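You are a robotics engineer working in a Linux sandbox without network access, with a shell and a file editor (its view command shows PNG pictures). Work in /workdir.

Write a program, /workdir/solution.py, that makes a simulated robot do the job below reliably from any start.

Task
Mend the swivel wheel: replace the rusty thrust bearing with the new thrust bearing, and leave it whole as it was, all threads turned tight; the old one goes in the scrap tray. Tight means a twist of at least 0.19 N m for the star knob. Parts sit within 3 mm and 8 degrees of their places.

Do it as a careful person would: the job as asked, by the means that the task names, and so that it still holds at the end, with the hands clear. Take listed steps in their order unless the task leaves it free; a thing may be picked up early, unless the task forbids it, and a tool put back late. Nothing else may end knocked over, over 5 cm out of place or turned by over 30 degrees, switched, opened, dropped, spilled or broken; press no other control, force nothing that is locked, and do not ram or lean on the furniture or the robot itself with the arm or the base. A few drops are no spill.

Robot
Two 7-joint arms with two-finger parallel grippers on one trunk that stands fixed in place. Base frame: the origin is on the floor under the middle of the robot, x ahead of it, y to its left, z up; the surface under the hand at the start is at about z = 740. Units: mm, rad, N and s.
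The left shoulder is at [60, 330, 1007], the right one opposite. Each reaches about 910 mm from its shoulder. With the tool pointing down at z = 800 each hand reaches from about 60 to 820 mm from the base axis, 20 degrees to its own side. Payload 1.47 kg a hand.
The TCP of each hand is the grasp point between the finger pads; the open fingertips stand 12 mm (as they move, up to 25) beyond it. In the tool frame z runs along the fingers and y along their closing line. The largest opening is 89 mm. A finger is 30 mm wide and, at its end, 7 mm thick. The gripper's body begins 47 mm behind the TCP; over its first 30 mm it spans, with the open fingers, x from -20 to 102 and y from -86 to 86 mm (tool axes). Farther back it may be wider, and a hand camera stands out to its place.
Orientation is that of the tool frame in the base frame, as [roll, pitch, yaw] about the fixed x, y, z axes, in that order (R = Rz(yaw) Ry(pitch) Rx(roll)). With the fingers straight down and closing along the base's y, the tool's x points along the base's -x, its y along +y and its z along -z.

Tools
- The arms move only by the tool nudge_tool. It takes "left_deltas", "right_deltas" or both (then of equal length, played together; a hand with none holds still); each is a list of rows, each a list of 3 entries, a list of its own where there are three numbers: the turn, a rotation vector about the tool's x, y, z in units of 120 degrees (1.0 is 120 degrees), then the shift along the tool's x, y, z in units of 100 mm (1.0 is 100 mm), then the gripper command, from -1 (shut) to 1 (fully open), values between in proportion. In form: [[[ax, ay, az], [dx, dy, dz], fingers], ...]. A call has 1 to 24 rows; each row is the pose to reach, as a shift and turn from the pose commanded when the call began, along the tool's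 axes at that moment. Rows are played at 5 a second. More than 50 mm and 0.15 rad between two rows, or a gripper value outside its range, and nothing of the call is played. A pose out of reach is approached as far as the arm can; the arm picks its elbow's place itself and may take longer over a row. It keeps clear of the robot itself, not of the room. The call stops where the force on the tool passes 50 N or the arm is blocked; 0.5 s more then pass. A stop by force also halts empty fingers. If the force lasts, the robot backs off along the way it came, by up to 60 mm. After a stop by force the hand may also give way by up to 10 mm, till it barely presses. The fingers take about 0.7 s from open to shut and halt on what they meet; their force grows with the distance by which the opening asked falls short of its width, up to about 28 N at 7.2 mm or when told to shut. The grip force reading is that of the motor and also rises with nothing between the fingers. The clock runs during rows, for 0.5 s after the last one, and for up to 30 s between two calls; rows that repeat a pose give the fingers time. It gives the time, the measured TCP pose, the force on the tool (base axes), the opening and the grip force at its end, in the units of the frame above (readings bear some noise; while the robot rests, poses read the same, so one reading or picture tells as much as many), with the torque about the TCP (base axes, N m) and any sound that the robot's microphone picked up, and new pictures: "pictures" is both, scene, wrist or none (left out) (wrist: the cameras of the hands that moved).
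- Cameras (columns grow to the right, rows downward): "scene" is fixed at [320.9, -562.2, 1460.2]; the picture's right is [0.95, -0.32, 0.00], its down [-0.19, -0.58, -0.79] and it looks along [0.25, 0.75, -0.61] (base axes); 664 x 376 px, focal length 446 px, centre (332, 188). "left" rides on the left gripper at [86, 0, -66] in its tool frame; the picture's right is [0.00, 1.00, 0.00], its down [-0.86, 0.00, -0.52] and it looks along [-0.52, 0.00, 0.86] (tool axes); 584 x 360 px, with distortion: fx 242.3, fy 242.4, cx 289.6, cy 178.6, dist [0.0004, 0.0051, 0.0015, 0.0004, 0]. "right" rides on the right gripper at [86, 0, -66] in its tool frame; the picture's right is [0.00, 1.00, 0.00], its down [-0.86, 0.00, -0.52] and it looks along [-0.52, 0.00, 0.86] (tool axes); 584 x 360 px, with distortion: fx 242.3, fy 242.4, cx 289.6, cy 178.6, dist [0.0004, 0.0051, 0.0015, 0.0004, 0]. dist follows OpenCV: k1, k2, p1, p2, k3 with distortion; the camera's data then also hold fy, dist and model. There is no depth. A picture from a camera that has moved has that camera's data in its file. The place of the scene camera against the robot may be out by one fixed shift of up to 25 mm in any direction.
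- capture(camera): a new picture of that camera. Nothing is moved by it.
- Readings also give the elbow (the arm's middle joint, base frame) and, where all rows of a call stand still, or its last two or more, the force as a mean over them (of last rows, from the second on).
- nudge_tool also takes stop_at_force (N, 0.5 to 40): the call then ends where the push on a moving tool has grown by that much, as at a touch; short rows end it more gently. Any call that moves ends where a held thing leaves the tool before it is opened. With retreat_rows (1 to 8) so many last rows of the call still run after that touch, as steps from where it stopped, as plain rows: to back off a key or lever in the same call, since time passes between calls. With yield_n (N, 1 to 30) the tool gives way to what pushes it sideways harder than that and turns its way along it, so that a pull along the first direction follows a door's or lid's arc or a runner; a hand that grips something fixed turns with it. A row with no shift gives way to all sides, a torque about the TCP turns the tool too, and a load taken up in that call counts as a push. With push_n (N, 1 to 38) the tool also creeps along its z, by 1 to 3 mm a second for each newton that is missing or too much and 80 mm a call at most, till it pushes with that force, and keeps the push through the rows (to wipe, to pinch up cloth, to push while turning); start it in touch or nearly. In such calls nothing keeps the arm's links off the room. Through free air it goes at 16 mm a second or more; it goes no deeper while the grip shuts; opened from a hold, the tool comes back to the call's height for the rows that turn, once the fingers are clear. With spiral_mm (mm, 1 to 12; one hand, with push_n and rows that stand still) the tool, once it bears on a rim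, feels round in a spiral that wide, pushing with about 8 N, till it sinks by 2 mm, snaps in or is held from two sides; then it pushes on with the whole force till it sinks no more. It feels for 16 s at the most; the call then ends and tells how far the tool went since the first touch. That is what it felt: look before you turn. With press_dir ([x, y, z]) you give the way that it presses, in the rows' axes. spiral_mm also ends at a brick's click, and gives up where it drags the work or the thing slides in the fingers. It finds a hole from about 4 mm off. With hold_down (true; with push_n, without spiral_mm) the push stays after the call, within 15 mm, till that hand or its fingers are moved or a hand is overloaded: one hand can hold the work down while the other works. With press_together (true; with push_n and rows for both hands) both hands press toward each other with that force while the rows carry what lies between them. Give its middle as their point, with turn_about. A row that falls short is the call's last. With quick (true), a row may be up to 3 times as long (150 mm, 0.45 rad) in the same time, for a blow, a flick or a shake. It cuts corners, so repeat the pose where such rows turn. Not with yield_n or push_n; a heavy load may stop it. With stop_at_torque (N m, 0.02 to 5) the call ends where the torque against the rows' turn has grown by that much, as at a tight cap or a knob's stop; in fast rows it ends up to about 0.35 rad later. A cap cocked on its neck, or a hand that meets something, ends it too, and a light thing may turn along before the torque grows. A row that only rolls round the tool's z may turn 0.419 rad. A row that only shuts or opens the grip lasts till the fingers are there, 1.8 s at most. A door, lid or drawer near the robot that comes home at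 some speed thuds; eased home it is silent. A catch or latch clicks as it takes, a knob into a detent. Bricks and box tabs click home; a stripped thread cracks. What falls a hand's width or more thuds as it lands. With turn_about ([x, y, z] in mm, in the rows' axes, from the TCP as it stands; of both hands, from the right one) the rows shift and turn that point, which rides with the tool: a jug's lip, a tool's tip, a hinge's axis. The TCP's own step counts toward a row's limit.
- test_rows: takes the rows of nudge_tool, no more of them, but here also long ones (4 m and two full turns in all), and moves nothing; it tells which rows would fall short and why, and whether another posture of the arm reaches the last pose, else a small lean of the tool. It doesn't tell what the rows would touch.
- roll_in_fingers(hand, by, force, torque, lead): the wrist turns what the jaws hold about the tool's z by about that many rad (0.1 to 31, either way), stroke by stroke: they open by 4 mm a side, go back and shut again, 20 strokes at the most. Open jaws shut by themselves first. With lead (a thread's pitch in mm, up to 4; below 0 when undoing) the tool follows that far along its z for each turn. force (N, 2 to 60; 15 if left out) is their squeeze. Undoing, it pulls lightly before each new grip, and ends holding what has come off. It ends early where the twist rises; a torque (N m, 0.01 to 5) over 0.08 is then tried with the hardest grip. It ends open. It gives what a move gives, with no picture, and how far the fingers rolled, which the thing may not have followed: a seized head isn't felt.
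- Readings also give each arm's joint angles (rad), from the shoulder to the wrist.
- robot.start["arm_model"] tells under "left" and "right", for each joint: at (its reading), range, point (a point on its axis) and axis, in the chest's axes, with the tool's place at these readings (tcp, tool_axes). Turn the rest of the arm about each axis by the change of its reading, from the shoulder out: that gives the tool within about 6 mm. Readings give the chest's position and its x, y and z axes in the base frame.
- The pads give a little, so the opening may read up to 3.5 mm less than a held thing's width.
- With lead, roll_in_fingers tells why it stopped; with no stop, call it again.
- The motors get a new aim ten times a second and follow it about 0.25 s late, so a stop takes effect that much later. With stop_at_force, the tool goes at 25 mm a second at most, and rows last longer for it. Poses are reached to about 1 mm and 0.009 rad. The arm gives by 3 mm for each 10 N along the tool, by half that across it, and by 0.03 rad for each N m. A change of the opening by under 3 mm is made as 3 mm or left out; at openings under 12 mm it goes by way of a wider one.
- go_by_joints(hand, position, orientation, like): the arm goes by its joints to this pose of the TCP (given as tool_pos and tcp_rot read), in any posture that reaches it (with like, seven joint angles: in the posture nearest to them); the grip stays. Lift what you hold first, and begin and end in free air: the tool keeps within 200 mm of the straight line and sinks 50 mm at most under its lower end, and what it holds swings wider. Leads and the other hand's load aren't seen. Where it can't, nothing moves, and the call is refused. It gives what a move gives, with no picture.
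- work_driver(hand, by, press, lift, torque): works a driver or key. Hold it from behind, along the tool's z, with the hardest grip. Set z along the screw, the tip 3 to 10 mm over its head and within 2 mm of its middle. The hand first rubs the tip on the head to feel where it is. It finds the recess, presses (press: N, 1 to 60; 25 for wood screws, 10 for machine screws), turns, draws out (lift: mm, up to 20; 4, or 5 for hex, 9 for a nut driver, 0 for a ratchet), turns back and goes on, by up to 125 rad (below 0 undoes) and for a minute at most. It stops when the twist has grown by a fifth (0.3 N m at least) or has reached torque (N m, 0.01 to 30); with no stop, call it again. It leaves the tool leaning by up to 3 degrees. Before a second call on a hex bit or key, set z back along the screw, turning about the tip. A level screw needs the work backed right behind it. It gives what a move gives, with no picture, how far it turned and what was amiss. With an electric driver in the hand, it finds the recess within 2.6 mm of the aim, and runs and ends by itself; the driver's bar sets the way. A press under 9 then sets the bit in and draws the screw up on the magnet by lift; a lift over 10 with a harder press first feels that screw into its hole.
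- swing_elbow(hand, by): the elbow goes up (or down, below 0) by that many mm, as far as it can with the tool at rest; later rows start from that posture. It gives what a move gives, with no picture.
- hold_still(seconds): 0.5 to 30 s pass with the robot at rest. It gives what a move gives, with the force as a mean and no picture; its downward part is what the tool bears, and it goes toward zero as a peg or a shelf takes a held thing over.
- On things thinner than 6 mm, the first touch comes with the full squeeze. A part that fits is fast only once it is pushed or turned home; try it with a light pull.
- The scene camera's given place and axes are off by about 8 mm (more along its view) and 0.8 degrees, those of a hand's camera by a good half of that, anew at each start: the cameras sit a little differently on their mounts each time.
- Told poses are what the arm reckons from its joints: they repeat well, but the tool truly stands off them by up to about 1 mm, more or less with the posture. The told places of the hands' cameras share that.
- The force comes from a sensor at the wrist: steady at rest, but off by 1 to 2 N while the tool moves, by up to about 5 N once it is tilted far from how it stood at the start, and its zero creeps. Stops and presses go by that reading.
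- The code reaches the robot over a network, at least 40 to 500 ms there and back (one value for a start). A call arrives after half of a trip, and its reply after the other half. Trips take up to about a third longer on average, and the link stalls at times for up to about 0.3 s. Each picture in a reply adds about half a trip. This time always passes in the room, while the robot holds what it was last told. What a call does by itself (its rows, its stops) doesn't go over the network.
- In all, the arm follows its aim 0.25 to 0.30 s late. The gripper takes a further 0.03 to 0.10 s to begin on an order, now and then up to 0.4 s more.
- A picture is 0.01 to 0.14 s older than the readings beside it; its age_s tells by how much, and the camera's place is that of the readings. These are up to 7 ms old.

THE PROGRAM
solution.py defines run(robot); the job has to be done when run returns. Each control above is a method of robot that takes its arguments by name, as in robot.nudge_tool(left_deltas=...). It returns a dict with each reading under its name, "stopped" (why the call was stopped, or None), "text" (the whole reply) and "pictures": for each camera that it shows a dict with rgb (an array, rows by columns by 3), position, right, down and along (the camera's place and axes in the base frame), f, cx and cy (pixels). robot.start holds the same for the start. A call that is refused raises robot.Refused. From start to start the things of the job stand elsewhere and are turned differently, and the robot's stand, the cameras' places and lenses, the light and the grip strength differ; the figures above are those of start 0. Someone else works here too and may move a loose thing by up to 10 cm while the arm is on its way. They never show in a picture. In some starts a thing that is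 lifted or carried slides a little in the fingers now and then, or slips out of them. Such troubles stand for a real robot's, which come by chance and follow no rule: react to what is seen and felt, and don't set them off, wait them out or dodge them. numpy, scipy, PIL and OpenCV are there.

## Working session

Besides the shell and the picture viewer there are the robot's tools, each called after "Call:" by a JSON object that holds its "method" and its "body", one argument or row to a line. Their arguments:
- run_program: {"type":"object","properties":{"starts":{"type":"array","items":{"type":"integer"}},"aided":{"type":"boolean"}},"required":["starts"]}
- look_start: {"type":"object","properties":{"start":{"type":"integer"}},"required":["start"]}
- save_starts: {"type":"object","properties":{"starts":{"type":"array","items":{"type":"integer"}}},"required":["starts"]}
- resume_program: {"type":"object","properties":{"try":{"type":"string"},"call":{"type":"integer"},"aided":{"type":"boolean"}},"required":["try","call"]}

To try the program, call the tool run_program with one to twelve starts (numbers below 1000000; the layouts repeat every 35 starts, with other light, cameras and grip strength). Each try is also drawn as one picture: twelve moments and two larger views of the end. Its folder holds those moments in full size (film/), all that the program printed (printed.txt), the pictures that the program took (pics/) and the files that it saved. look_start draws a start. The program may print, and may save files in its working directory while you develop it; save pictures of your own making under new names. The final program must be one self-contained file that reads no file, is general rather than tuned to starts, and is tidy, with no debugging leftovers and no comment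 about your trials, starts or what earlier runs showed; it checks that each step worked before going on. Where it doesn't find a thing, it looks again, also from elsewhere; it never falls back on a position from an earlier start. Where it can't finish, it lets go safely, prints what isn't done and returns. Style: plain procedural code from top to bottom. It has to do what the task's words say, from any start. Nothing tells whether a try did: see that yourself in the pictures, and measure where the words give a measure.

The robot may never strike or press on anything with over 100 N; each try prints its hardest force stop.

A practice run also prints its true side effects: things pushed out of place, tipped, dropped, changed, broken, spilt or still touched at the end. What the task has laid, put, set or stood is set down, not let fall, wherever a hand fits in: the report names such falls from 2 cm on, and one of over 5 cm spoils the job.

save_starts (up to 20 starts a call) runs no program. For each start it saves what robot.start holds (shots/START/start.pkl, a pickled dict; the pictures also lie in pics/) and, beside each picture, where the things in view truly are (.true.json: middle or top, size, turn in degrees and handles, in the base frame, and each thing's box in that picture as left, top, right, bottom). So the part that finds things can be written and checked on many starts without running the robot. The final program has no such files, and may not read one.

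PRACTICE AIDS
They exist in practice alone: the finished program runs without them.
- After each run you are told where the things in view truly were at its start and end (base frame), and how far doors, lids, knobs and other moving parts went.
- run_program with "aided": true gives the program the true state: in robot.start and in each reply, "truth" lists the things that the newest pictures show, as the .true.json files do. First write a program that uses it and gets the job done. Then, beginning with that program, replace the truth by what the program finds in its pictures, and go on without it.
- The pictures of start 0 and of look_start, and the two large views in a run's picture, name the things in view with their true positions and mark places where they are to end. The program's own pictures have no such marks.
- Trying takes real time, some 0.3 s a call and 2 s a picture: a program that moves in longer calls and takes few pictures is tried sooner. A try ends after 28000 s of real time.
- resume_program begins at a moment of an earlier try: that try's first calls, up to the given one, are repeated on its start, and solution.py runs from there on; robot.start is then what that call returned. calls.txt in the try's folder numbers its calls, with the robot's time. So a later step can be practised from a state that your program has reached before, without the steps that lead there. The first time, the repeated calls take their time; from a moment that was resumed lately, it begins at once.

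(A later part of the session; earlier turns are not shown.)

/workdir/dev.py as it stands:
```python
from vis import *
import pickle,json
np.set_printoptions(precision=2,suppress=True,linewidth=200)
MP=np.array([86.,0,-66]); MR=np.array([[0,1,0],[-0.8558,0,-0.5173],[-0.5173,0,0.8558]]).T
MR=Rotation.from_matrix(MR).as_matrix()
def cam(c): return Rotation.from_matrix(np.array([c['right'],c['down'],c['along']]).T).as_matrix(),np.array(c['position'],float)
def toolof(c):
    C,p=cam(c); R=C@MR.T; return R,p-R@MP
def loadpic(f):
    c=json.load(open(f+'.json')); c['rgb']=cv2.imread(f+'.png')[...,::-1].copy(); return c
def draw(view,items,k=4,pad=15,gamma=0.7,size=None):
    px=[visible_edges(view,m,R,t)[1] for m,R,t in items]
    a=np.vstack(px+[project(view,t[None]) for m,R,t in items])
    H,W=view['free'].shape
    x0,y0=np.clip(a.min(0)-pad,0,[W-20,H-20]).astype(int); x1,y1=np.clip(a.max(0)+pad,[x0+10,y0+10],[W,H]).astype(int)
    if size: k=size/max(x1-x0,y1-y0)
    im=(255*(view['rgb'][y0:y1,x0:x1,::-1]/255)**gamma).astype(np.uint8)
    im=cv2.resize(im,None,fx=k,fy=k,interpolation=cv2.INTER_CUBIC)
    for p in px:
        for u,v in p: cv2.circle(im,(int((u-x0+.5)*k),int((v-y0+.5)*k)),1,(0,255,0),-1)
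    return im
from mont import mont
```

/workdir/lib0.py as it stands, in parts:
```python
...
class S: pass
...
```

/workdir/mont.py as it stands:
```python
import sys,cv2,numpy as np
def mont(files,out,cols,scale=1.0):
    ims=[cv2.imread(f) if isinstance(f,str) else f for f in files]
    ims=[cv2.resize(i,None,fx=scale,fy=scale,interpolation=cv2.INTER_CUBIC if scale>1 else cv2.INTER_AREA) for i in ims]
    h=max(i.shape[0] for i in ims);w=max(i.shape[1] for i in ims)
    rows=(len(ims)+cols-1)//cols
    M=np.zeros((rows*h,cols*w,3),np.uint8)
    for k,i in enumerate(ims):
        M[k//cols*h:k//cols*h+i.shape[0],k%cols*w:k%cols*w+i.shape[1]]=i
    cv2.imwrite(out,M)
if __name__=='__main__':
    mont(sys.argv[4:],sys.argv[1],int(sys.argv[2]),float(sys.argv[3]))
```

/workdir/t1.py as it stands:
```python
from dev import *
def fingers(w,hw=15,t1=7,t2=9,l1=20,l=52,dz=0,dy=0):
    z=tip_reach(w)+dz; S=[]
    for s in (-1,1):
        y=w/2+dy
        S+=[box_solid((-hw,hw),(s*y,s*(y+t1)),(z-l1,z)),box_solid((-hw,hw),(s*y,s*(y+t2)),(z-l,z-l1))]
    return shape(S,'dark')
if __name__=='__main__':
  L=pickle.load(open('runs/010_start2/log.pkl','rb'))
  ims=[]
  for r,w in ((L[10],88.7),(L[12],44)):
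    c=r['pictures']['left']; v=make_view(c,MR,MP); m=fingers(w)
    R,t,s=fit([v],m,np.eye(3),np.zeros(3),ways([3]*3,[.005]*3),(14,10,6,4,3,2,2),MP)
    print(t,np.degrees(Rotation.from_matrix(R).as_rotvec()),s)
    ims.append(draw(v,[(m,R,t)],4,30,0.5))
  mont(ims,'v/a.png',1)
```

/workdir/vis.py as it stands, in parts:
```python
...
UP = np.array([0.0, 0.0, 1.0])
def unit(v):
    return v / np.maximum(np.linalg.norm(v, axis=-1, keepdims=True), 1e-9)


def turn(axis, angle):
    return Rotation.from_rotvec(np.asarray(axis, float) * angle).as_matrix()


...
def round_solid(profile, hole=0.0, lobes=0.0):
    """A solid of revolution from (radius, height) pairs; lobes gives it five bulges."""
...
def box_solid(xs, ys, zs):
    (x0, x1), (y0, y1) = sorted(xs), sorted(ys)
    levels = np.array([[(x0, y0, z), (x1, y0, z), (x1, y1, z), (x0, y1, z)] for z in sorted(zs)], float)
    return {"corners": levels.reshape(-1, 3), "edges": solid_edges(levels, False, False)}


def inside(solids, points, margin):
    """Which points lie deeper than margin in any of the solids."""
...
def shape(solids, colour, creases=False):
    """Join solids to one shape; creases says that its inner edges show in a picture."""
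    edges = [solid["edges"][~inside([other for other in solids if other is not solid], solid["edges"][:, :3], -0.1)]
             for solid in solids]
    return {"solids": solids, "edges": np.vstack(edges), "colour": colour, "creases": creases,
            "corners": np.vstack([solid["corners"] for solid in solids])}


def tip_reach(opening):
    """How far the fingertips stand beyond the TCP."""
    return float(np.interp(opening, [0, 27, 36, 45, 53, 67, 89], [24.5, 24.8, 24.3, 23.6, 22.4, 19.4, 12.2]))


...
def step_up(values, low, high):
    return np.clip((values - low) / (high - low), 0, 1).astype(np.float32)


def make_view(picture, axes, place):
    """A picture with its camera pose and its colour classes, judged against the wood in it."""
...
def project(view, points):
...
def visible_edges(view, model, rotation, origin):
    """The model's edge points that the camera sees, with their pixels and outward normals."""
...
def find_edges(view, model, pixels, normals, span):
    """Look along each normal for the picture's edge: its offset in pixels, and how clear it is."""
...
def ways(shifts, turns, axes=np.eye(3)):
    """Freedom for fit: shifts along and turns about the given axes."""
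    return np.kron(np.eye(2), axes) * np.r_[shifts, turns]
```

View /workdir/v/a.png

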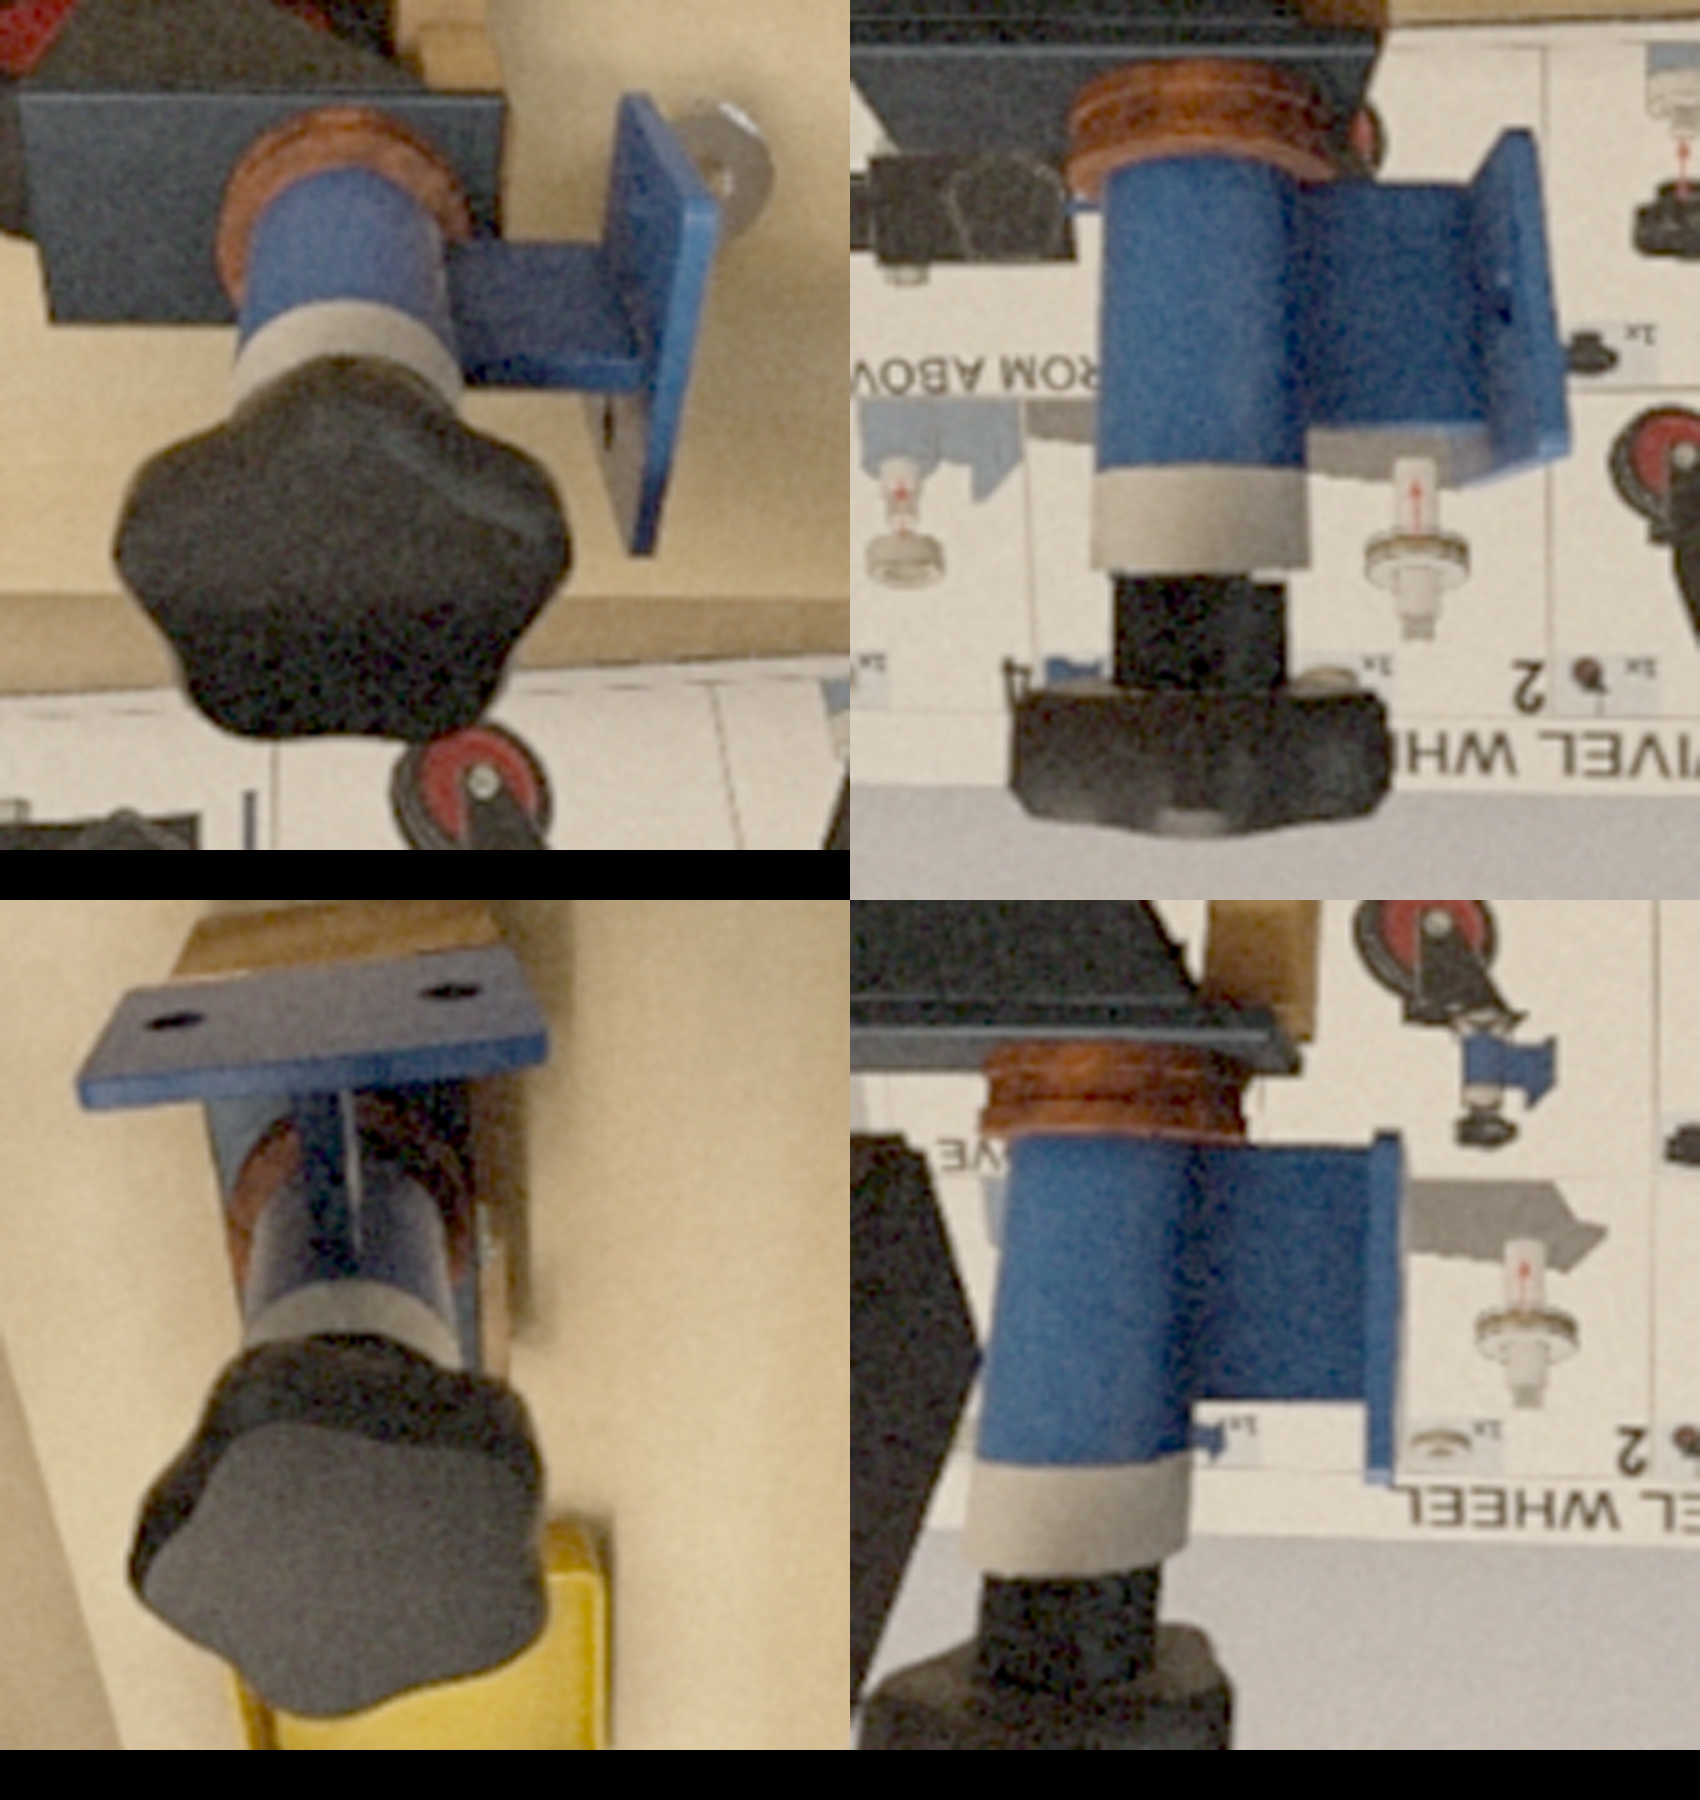

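```bash
cd /workdir && cat > t2.py <<'E'
from dev import *
from mont import mont
import sys
from scipy.optimize import least_squares
D=dict(neck=11.,nh=14.,kr=21.5,lob=2.0,ch=2.0,chh=2.0,top=26.,web=3.,w0=4.,w1=38.,phase=0.)
def models(D):
    knob=shape([round_solid([(D['neck'],0),(D['neck'],D['nh'])]),round_solid([(D['kr'],D['nh']),(D['kr'],D['top']-D['chh']),(D['kr']-D['ch'],D['top'])],lobes=D['lob'])],'dark')
    br=shape([round_solid([(15,0),(15,42)],8.5),box_solid((-D['web'],D['web']),(14,40),(D['w0'],D['w1'])),box_solid((-28,28),(40,44),(0,42))],'blue')
    col=shape([round_solid([(15,0),(15,12)],8.5)],'grey',True)
    ru=shape([round_solid([(20,0),(20,12)],8.5)],'rust')
    return knob,br,col,ru
def load(s):
    L=pickle.load(open(f'runs/010_start{s}/log.pkl','rb')); h='left' if 'left' in L[1]['pictures'] else 'right'
    T={t['name']:t for t in L[0]['truth']}
    return L,h,np.array(T['star knob']['centre'])
def gather(pics,items,mount,span,occl=True):
    """items: (model,R,t); returns per-edge data in tool frames"""
    out=[]
    Rm,pm=mount
    for c,v in pics:
        R,p=toolof(c); v['axes']=R@Rm; v['place']=p+R@pm
        for k,(m,Ro,to) in enumerate(items):
            pts,px,n=visible_edges(v,m,Ro,to)
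            if len(pts)==0: continue
            keep=np.ones(len(pts),bool)
            for m2,R2,t2 in items:
                if m2 is m: continue
                ray=pts[:,None]+np.arange(2,90,2.)[:,None]*unit(v['place']-pts)[:,None]
                keep&=~inside(m2['solids'],(ray-t2)@R2,-0.3).any(1)
            pts,px,n=pts[keep],px[keep],n[keep]
            if len(pts)<3: continue
            g,w=find_edges(v,m,px,n,span)
            out.append((v,R,p,k,pts,px+g[:,None]*n,n,w))
    return out
def calib(pics,items,spans=(12,8,5,3,2,2)):
    x=np.zeros(6)
    mt=lambda x:(turn(x[3:],1)@MR,MP+x[:3])
    for span in spans:
        G=gather(pics,items,mt(x),span)
        def res(x):
            Rm,pm=mt(x); r=[]
            for v,R,p,k,pts,q,n,w in G:
                v['axes']=R@Rm; v['place']=p+R@pm
                r.append(((project(v,pts)-q)*n).sum(1)*np.sqrt(w))
            return np.concatenate(r)
        x=least_squares(res,x,loss='cauchy',f_scale=max(.6,span/4),x_scale=[1,1,1,.01,.01,.01]).x
    r=res(x)
    return x,mt(x),np.median(np.abs(r[r!=0]))
if __name__=='__main__':
  out={}
  for s in (2,4,6,23):
    L,h,c=load(s)
    pics=[(r['pictures'][h],make_view(r['pictures'][h],MR,MP)) for r in L[1:10]]
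    knob,br,col,ru=models(D); I=np.eye(3); b=np.array([c[0],c[1],865.])
    items=[(knob,turn(UP,np.pi),b+[0,0,67]),(br,I,b+[0,0,12]),(col,I,b+[0,0,54]),(ru,I,b)]
    best=None
    x,m,e=calib(pics,items); print(s,h,x[:3],np.degrees(x[3:]),e)
    out[s]=m
    gather(pics,items,m,2)
    if s==2: mont([draw(pics[i][1],items,size=600,gamma=.5) for i in (2,3,4,6,7,8)],'v/a.png',3)
  pickle.dump(out,open('mounts.pkl','wb'))
E
time python3 t2.py
```

```text
2 left [ 0.52 -1.49  0.7 ] [-0.36 -0.23 -0.49] 0.5277388923115992
4 left [ 0.46 -2.43 -9.03] [-0.12  0.09 -0.83] 0.41137289913079006
6 right [ 5.2  -4.96 -3.04] [-0.18  0.42 -0.13] 0.4514938289373958
23 right [-0.57  1.92  5.6 ] [ 0.38 -0.97 -0.47] 0.5688130124395254
real	0m5.726s
user	0m9.067s
sys	0m0.263s
```

View /workdir/v/a.png

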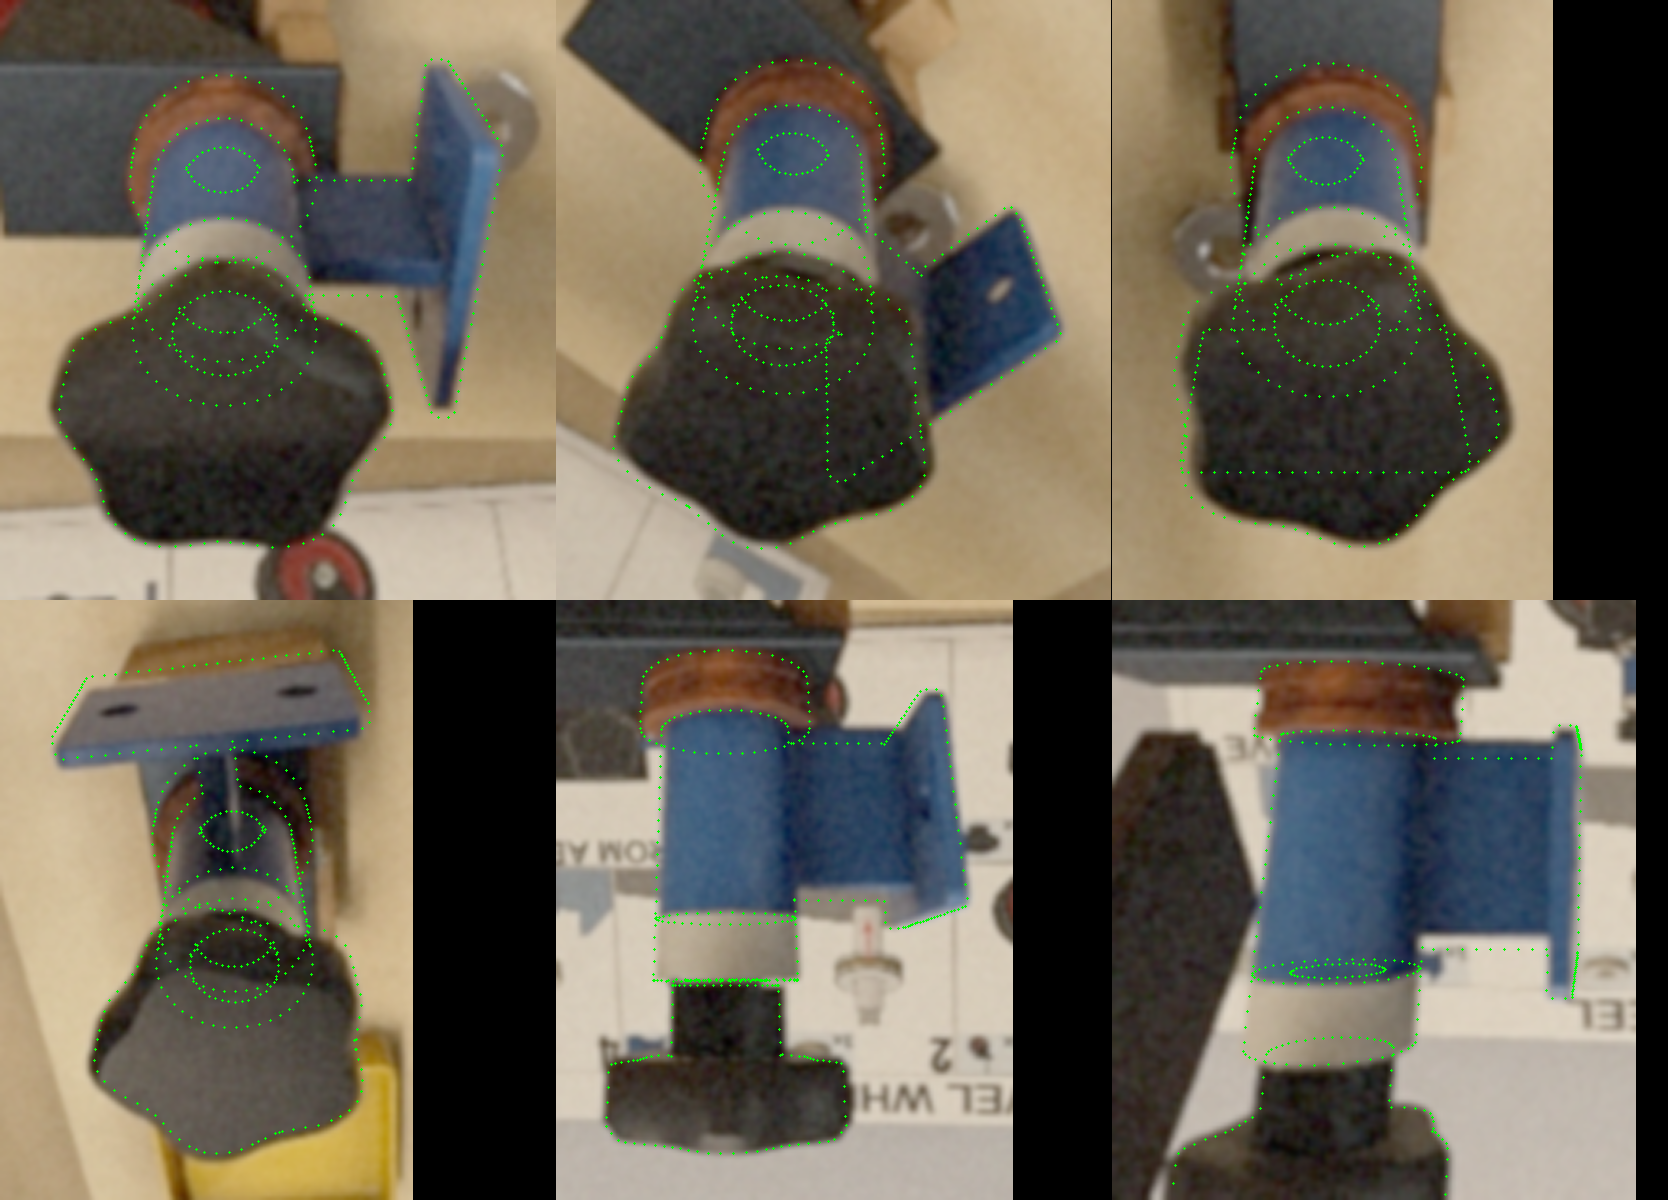

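```bash
cd /workdir && cat > t3.py <<'E'
from t2 import *
from t1 import fingers
M=pickle.load(open('mounts.pkl','rb'))
ims=[]
for s in (2,4,6,23):
    L,h,c=load(s)
    for r,w in ((L[10],88.7),(L[12],44)):
        v=make_view(r['pictures'][h],*M[s]); m=fingers(w)
        if s in(4,6): ims.append(draw(v,[(m,np.eye(3),np.zeros(3))],4,20,0.45,size=1700 if w>50 else 1000))
mont(ims[:2],'v/a.png',1); mont(ims[2:],'v/b.png',1)
E
python3 t3.py
```

```text
(no output)
```

View /workdir/v/b.png

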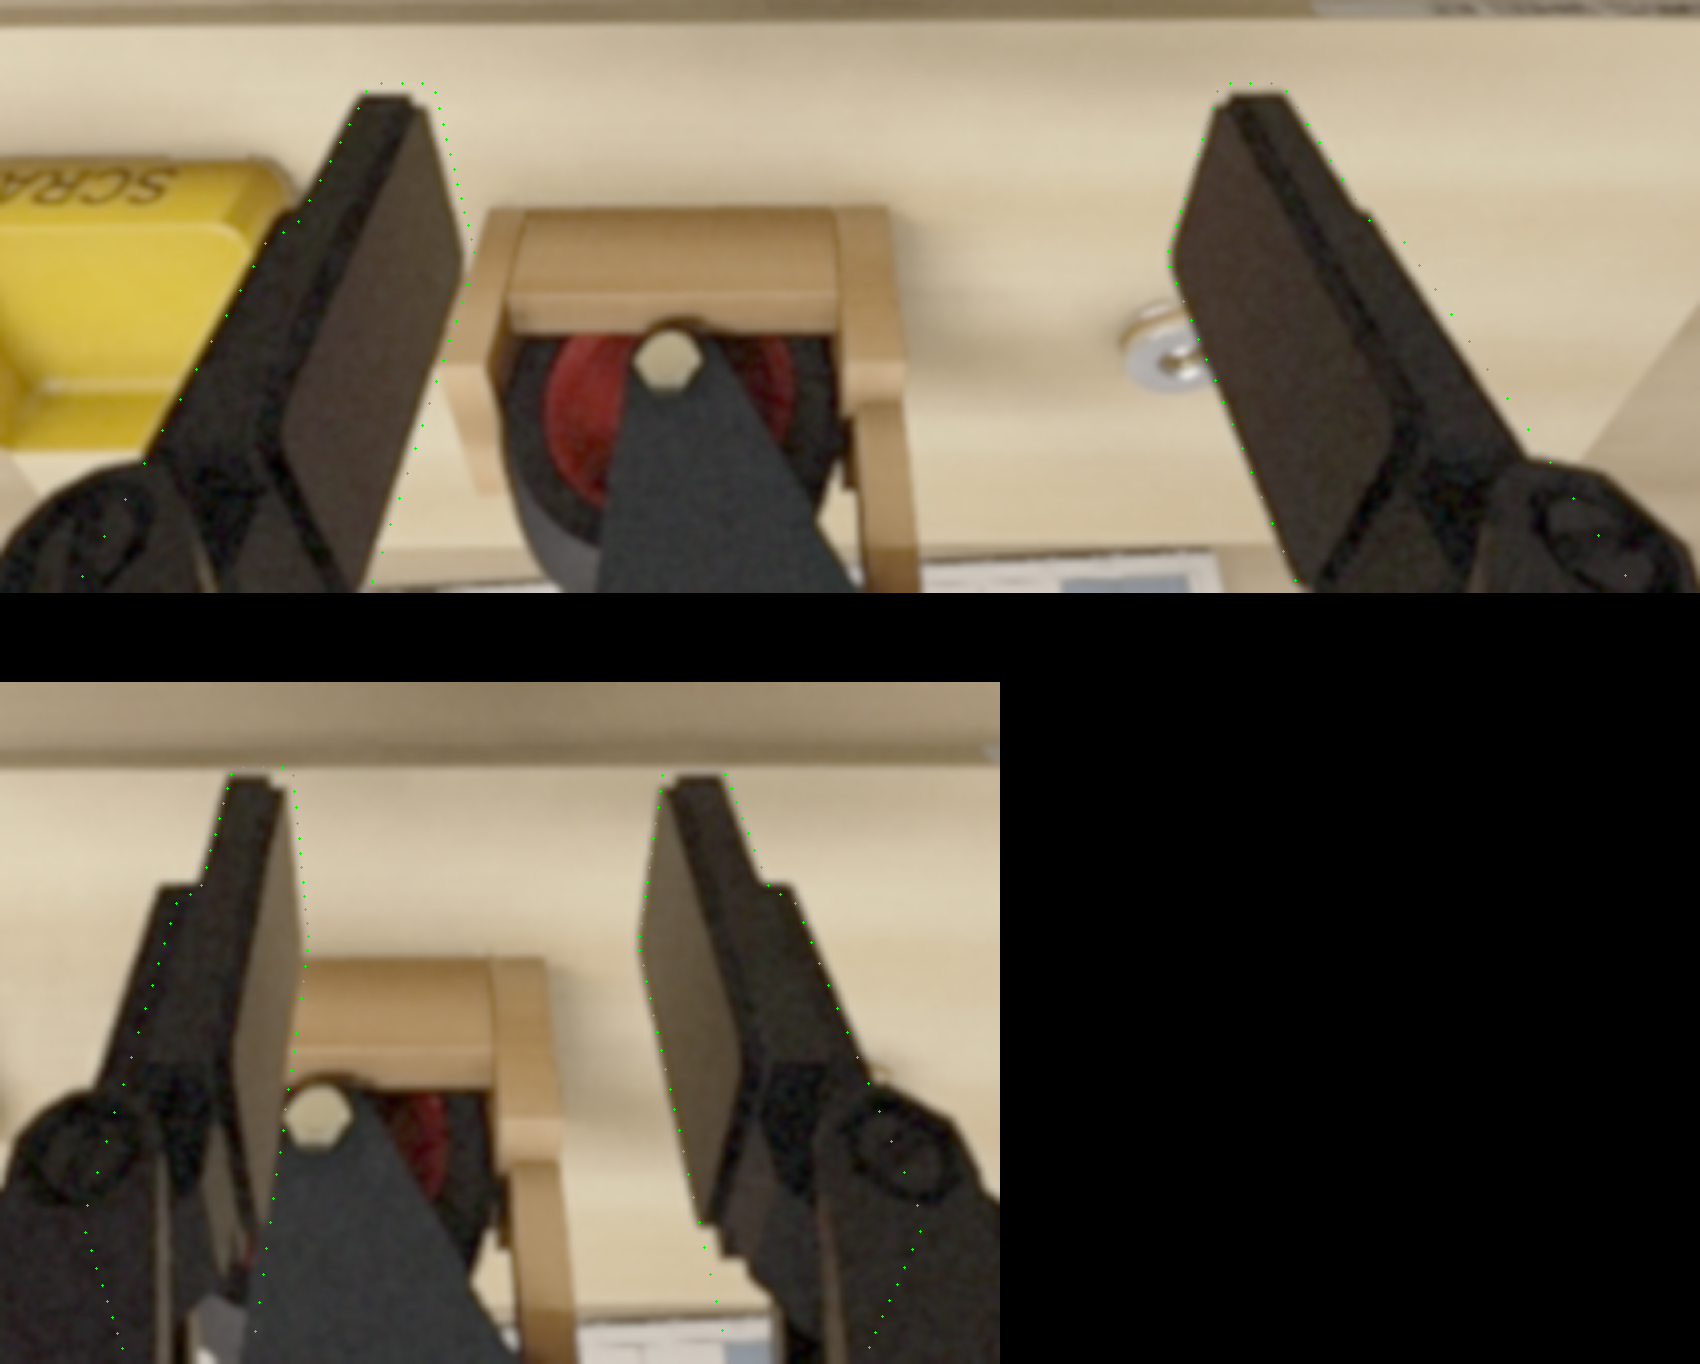

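```bash
cd /workdir && cat > dims.py <<'E'
from dev import *
from scipy.spatial import cKDTree
def fit_dims(cases,D,keys,sig=2.0,iters=(4,3,2,2,2,2),verbose=True):
    """cases: dict(views, make(D)->[(model,R,t)], free (6xk about pivot), R,t(world offset), pivot, mask(view,pts))"""
    D=dict(D); D0=dict(D)
    for span in iters:
        nk=len(keys); n=nk+sum(c['free'].shape[1] for c in cases); H=np.zeros((n,n)); b=np.zeros(n); o=nk; allr=[]
        cache={}
        for c in cases:
            def mk(k):
                key=(id(c['make']),k)
                if key not in cache: cache[key]=c['make'](D if k is None else {**D,k:D[k]+0.02})
                return cache[key]
            m=c['free'].shape[1]; c.setdefault('x',np.zeros(m))
            tw=c['free']@c['x']; S=turn(tw[3:],1); pv=c['pivot']
            place=lambda it:[(mm,S@R,pv+S@(t-pv)+tw[:3]) for mm,R,t in it]
            items=place(mk(None)); c['items']=items
            for v in c['views']:
                for i,(mm,R,t) in enumerate(items):
                    pts,px,nn=visible_edges(v,mm,R,t)
                    keep=np.ones(len(pts),bool)
                    for m2,R2,t2 in items:
                        if m2 is mm or not len(pts): continue
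                        ray=pts[:,None]+np.arange(2,90,2.)[:,None]*unit(v['place']-pts)[:,None]
                        keep&=~inside(m2['solids'],(ray-t2)@R2,-0.3).any(1)
                    if 'mask' in c and len(pts): keep&=c['mask'](pts)
                    pts,px,nn=pts[keep],px[keep],nn[keep]
                    if len(pts)<3: continue
                    g,w=find_edges(v,mm,px,nn,span)
                    J=np.zeros((len(pts),n))
                    for j,k in enumerate(keys):
                        m2,R2,t2=place(mk(k))[i]
                        q=m2['edges'][:,:3]@R2.T+t2
                        d,ix=cKDTree(q).query(pts)
                        J[:,j]=np.where(d<0.06,((project(v,q[ix])-px)*nn).sum(1)/0.02,0)
                    pull=np.stack([((project(v,pts+0.1*a)-px)*nn).sum(1)/0.1 for a in np.eye(3)],1)
                    J[:,o:o+m]=np.c_[pull,np.cross(pts-pv,pull)]@c['free']
                    ww=w/(1+(g/max(.7,span/3))**2)
                    H+=(J.T*ww)@J; b+=J.T@(ww*g); allr+=list(g[w>.5])
            H[o:o+m,o:o+m]+=np.eye(m); b[o:o+m]-=c['x']; c['o']=o; o+=m
        H[:nk,:nk]+=np.eye(nk)/sig**2; b[:nk]-=np.array([D[k]-D0[k] for k in keys])/sig**2
        x=np.linalg.solve(H,b)
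        for j,k in enumerate(keys): D[k]+=x[j]
        for c in cases: c['x']+=x[c['o']:c['o']+len(c['x'])]
        if verbose: print(span,round(np.median(np.abs(allr)),3),{k:round(float(D[k]),2) for k in keys})
    return D
E
cat > t4.py <<'E'
from dims import *
from t2 import load
from mont import mont
def fing(D,w):
    z=tip_reach(w)+D['dz']+D.get('dz%d'%w,0); S=[]
    for s in (-1,1):
        y=w/2+D['dy']+D.get('dy%d'%w,0)
        S+=[box_solid((-D['pw'],D['pw']),(s*y,s*(y+D['pt'])),(z-40,z-D['ps'])),
            box_solid((-D['hw'],D['hw']),(s*(y+D['pt']),s*(y+D['t1'])),(z-D['l1'],z)),
            box_solid((-D['hw'],D['hw']),(s*(y+D['pt']),s*(y+D['t2'])),(z-50,z-D['l1']))]
    return [(shape(S,'black'),np.eye(3),np.zeros(3))]
def view2(c,R,p):
    v=make_view(c,R,p); l=np.log(v['rgb'].mean(2)+6); v['colours']['black']=step_up(np.percentile(l,60)-l,0.5,1.3); return v
if __name__=='__main__':
  M=pickle.load(open('mounts.pkl','rb'))
  D=dict(dz=-1.5,dy=0.3,pw=15,pt=2,ps=1,hw=16,t1=7,l1=20,t2=10)
  W=(89,60,44,30)
  for w in W[1:]: D['dz%d'%w]=0;D['dy%d'%w]=0
  mk={w:(lambda D,w=w:fing(D,w)) for w in W}
  cases=[]
  for s in (2,4,6,23):
    L,h,c=load(s)
    for r,w in zip(L[10:],W):
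        cases.append(dict(views=[view2(r['pictures'][h],*M[s])],make=mk[w],free=ways([.2]*3,[.001]*3),pivot=MP,mask=lambda p,w=w:p[:,2]>tip_reach(w)-35))
  D=fit_dims(cases,D,list(D))
  for c in cases: print((c['free']@c['x'])*[1,1,1,57,57,57])
  mont([draw(cases[i]['views'][0],cases[i]['items'],5,20,.45) for i in (4,6)],'v/a.png',1)
E
time python3 t4.py
```

```text
4 1.247 {'dz': -2.04, 'dy': -0.08, 'pw': 14.79, 'pt': 1.83, 'ps': 0.64, 'hw': 15.12, 't1': 7.01, 'l1': 19.11, 't2': 10.43, 'dz60': 0.06, 'dy60': 0.04, 'dz44': -0.04, 'dy44': 0.06, 'dz30': 0.29, 'dy30': 0.17}
3 0.485 {'dz': -2.04, 'dy': -0.23, 'pw': 14.57, 'pt': 1.75, 'ps': 0.71, 'hw': 14.95, 't1': 7.05, 'l1': 19.11, 't2': 10.54, 'dz60': 0.05, 'dy60': 0.06, 'dz44': -0.25, 'dy44': 0.09, 'dz30': 0.21, 'dy30': 0.23}
2 0.401 {'dz': -2.1, 'dy': -0.28, 'pw': 14.46, 'pt': 1.67, 'ps': 0.63, 'hw': 15.05, 't1': 7.01, 'l1': 19.14, 't2': 10.53, 'dz60': 0.03, 'dy60': 0.07, 'dz44': -0.33, 'dy44': 0.11, 'dz30': 0.07, 'dy30': 0.25}
2 0.393 {'dz': -2.16, 'dy': -0.33, 'pw': 14.35, 'pt': 1.62, 'ps': 0.53, 'hw': 15.17, 't1': 6.97, 'l1': 19.2, 't2': 10.5, 'dz60': -0.02, 'dy60': 0.09, 'dz44': -0.38, 'dy44': 0.14, 'dz30': -0.1, 'dy30': 0.28}
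2 0.364 {'dz': -2.18, 'dy': -0.38, 'pw': 14.25, 'pt': 1.58, 'ps': 0.39, 'hw': 15.28, 't1': 6.94, 'l1': 19.21, 't2': 10.48, 'dz60': -0.11, 'dy60': 0.11, 'dz44': -0.49, 'dy44': 0.17, 'dz30': -0.31, 'dy30': 0.31}
2 0.359 {'dz': -2.17, 'dy': -0.41, 'pw': 14.17, 'pt': 1.56, 'ps': 0.28, 'hw': 15.33, 't1': 6.94, 'l1': 19.17, 't2': 10.47, 'dz60': -0.21, 'dy60': 0.12, 'dz44': -0.59, 'dy44': 0.19, 'dz30': -0.45, 'dy30': 0.33}
[-0.38  0.03 -0.14  0.01 -0.05 -0.02]
[-0.26  0.07 -0.19 -0.01 -0.05 -0.01]
[-0.31  0.12 -0.14 -0.02 -0.05 -0.01]
[-0.14  0.11 -0.15 -0.02 -0.03 -0.02]
[ 0.26  0.15 -0.34 -0.01 -0.02 -0.02]
[ 0.12  0.08 -0.19  0.   -0.01 -0.02]
[ 0.07  0.02 -0.16 -0.   -0.01 -0.02]
[ 0.08  0.04 -0.1  -0.   -0.01 -0.01]
[ 0.24 -0.35  0.21  0.04  0.05  0.05]
[ 0.19 -0.33  0.2   0.04  0.05  0.04]
[ 0.22 -0.43  0.18  0.05  0.05  0.05]
[ 0.15 -0.37  0.15  0.05  0.03  0.05]
[-0.07  0.29  0.28 -0.02  0.02 -0.05]
[-0.16  0.25  0.18 -0.02  0.   -0.05]
[-0.18  0.26  0.11 -0.02 -0.01 -0.04]
[-0.05  0.25  0.09 -0.02  0.   -0.04]
real	0m4.850s
user	0m7.457s
sys	0m0.275s
```

View /workdir/v/a.png

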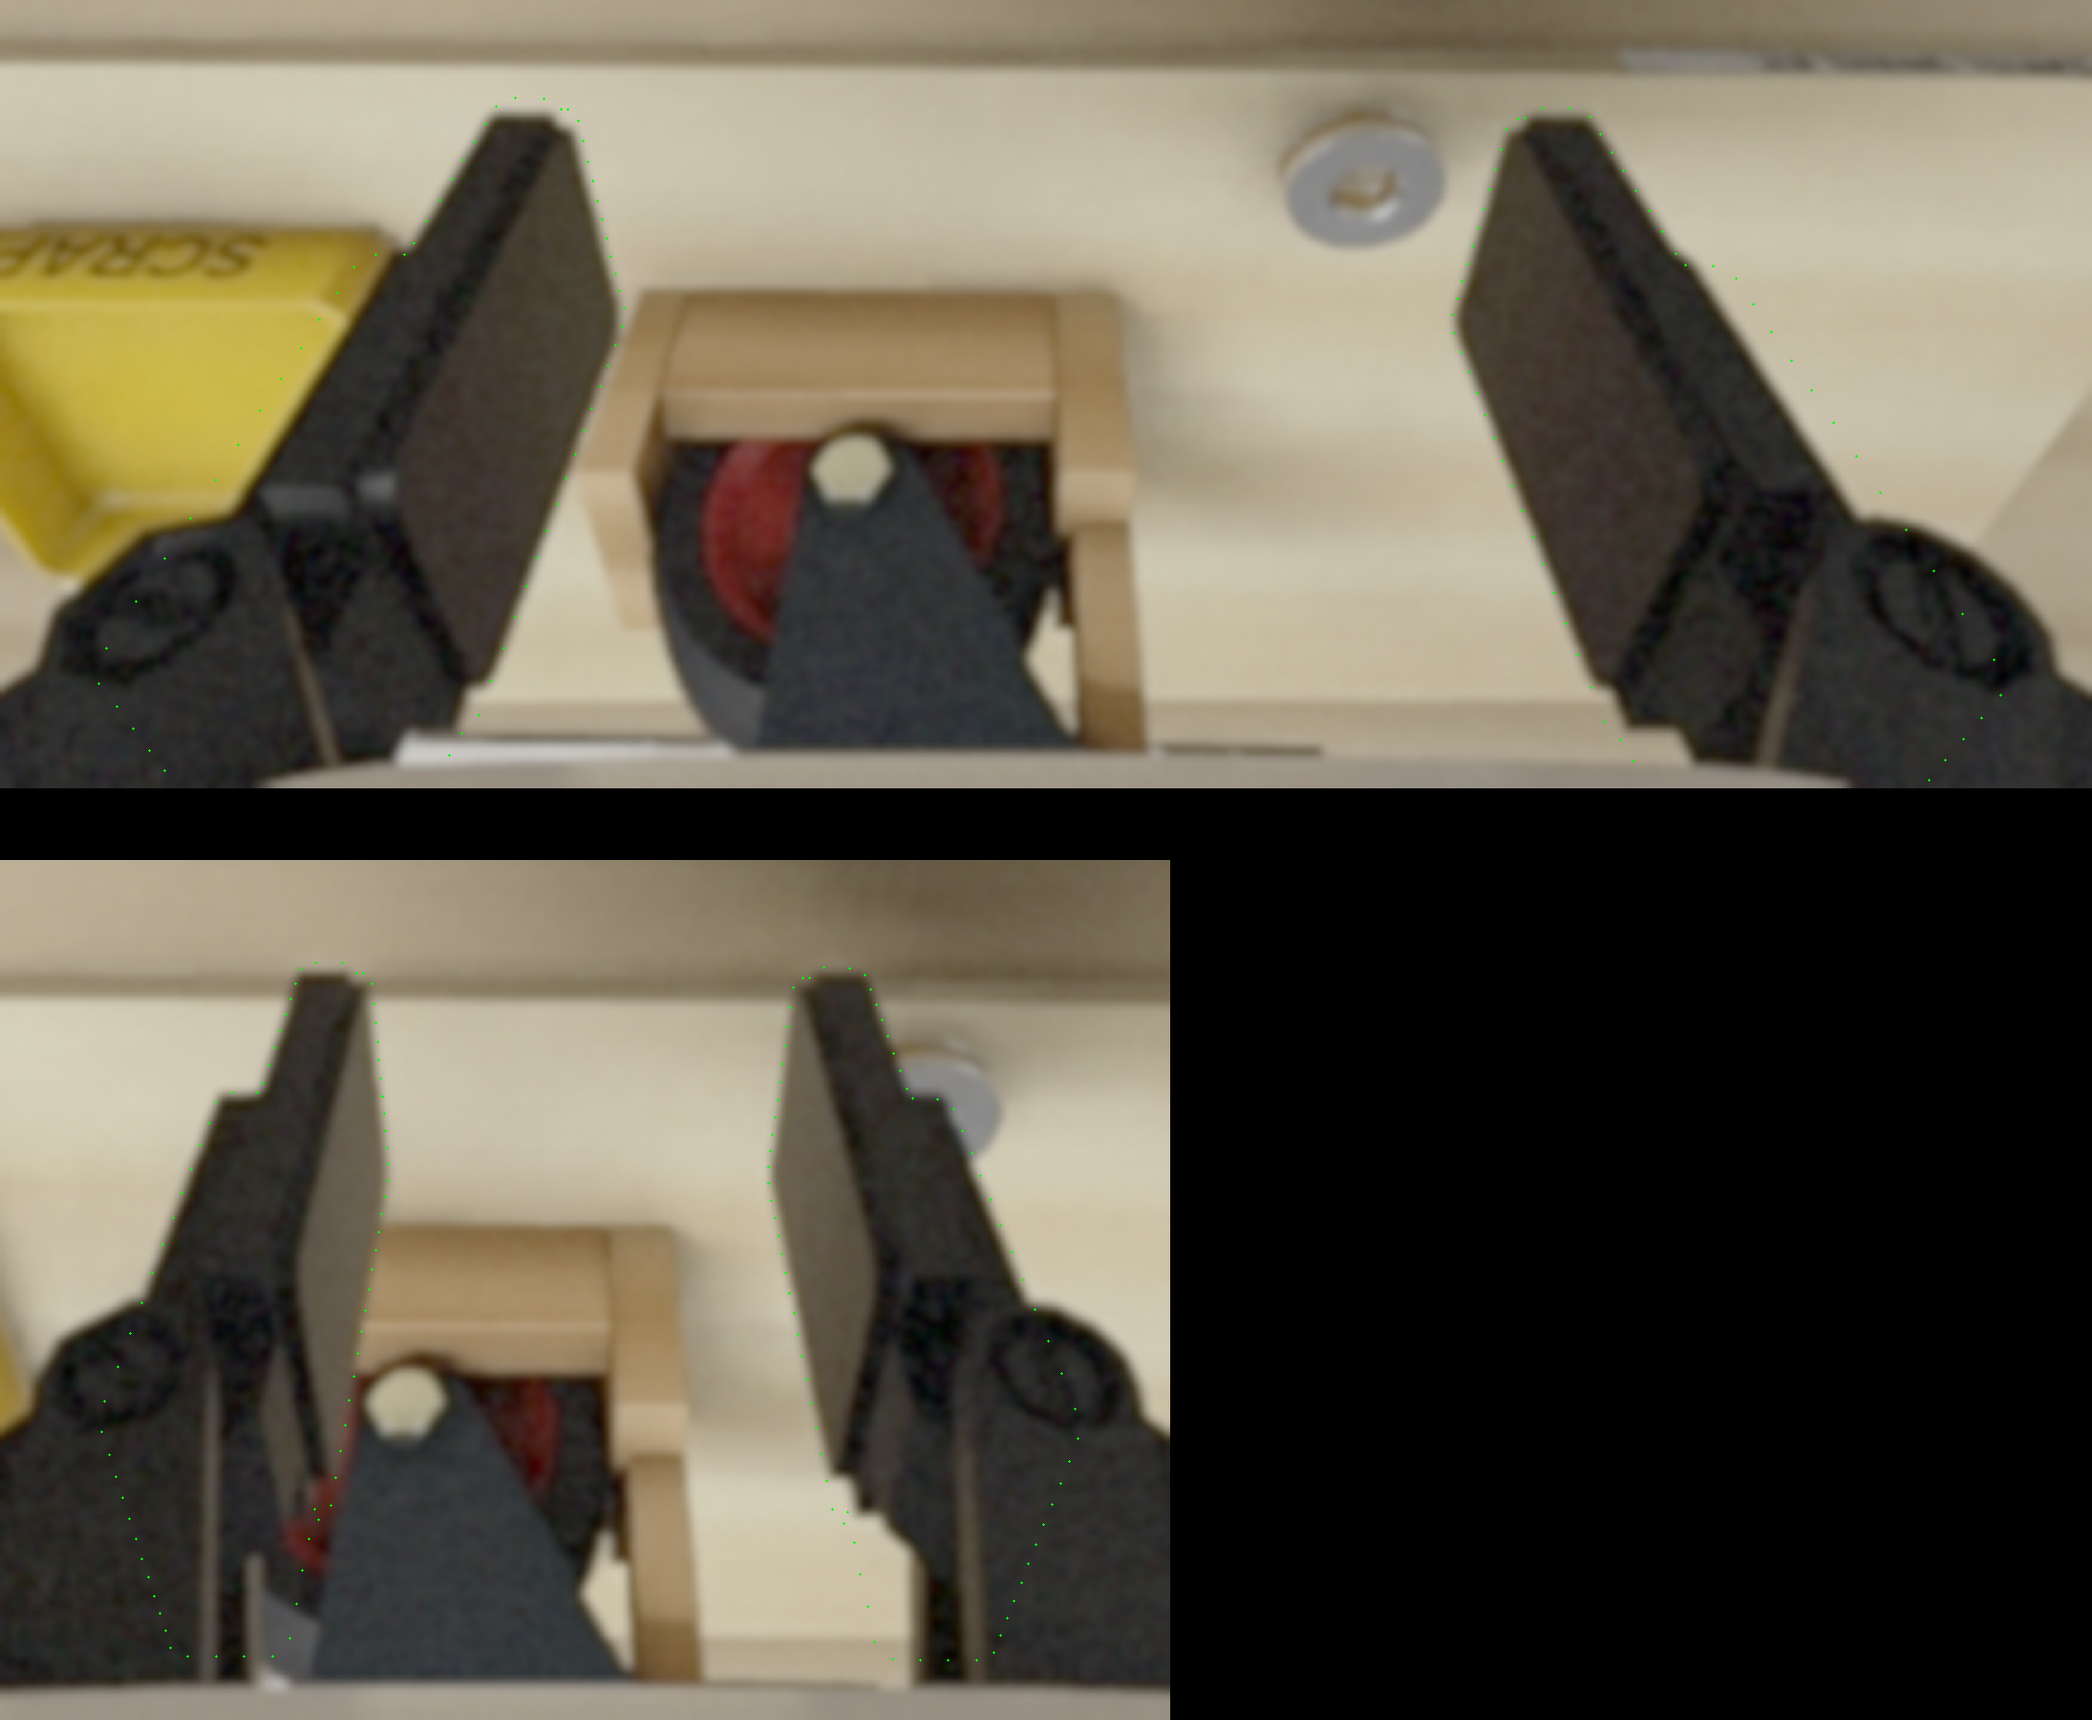

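```bash
cd /workdir && python3 - <<'E'
s=open('t4.py').read()
s=s.replace("box_solid((-D['hw'],D['hw']),(s*(y+D['pt']),s*(y+D['t1'])),(z-D['l1'],z))","box_solid((-D['hw'],D['hw']),(s*(y+D['pt']),s*(y+D['t1'])),(z-50,z))")
s=s.replace("box_solid((-D['hw'],D['hw']),(s*(y+D['pt']),s*(y+D['t2'])),(z-50,z-D['l1']))","box_solid((-D['rw'],D['rw']),(s*(y+D['t1']-1),s*(y+D['t2'])),(z-50,z-D['l1']))")
s=s.replace("(z-40,z-D['ps'])","(z-D['pl'],z-D['ps'])")
s=s.replace("D=dict(dz=-1.5,dy=0.3,pw=15,pt=2,ps=1,hw=16,t1=7,l1=20,t2=10)","D=dict(dz=-3,dy=0.,pw=15,pt=2,ps=1,hw=16,t1=7,l1=18,t2=12,rw=10,pl=38)")
s=s.replace("ways([.2]*3,[.001]*3)","ways([.5]*3,[.002]*3)").replace("tip_reach(w)-35","tip_reach(w)-np.where(p[:,0]<0,43,33)").replace("fit_dims(cases,D,list(D))","fit_dims(cases,D,list(D),iters=(6,5,4,4,3,3,2,2,2,2))")
open('t4.py','w').write(s)
E
time python3 t4.py | tail -19
```

```text
2 0.167 {'dz': -3.2, 'dy': -0.74, 'pw': 13.67, 'pt': 1.86, 'ps': 0.23, 'hw': 15.13, 't1': 7.18, 'l1': 9.69, 't2': 13.72, 'rw': 7.94, 'pl': 35.65, 'dz60': 0.08, 'dy60': 0.3, 'dz44': -0.01, 'dy44': 0.47, 'dz30': 0.26, 'dy30': 0.57}
2 0.17 {'dz': -3.17, 'dy': -0.75, 'pw': 13.67, 'pt': 1.87, 'ps': 0.27, 'hw': 15.09, 't1': 7.19, 'l1': 9.73, 't2': 13.72, 'rw': 7.93, 'pl': 35.7, 'dz60': 0.1, 'dy60': 0.31, 'dz44': 0.01, 'dy44': 0.47, 'dz30': 0.29, 'dy30': 0.58}
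2 0.171 {'dz': -3.16, 'dy': -0.75, 'pw': 13.66, 'pt': 1.87, 'ps': 0.29, 'hw': 15.08, 't1': 7.2, 'l1': 9.74, 't2': 13.72, 'rw': 7.93, 'pl': 35.72, 'dz60': 0.1, 'dy60': 0.31, 'dz44': 0.01, 'dy44': 0.47, 'dz30': 0.29, 'dy30': 0.58}
[-0.39  0.15 -1.45 -0.08 -0.13  0.03]
[-0.61  0.15 -1.43 -0.08 -0.15  0.02]
[-0.76  0.16 -1.34 -0.06 -0.16  0.01]
[-0.92  0.16 -1.32 -0.05 -0.17  0.  ]
[ 0.59  0.09 -0.67  0.12 -0.02 -0.11]
[ 0.34  0.06 -0.48  0.07 -0.02 -0.07]
[ 0.19  0.04 -0.48  0.05 -0.03 -0.07]
[ 0.06  0.04 -0.44  0.03 -0.04 -0.05]
[ 0.62 -0.5   0.99  0.05  0.12  0.03]
[ 0.47 -0.48  0.97  0.05  0.1   0.03]
[ 0.36 -0.49  0.92  0.05  0.09  0.03]
[ 0.33 -0.49  0.91  0.05  0.09  0.03]
[ 0.11  0.32  1.09  0.07  0.07 -0.09]
[-0.16  0.31  0.95  0.05  0.04 -0.08]
[-0.33  0.31  0.9   0.04  0.03 -0.07]
[-0.34  0.34  0.87  0.03  0.04 -0.06]
real	0m8.792s
user	0m13.322s
sys	0m0.278s
```

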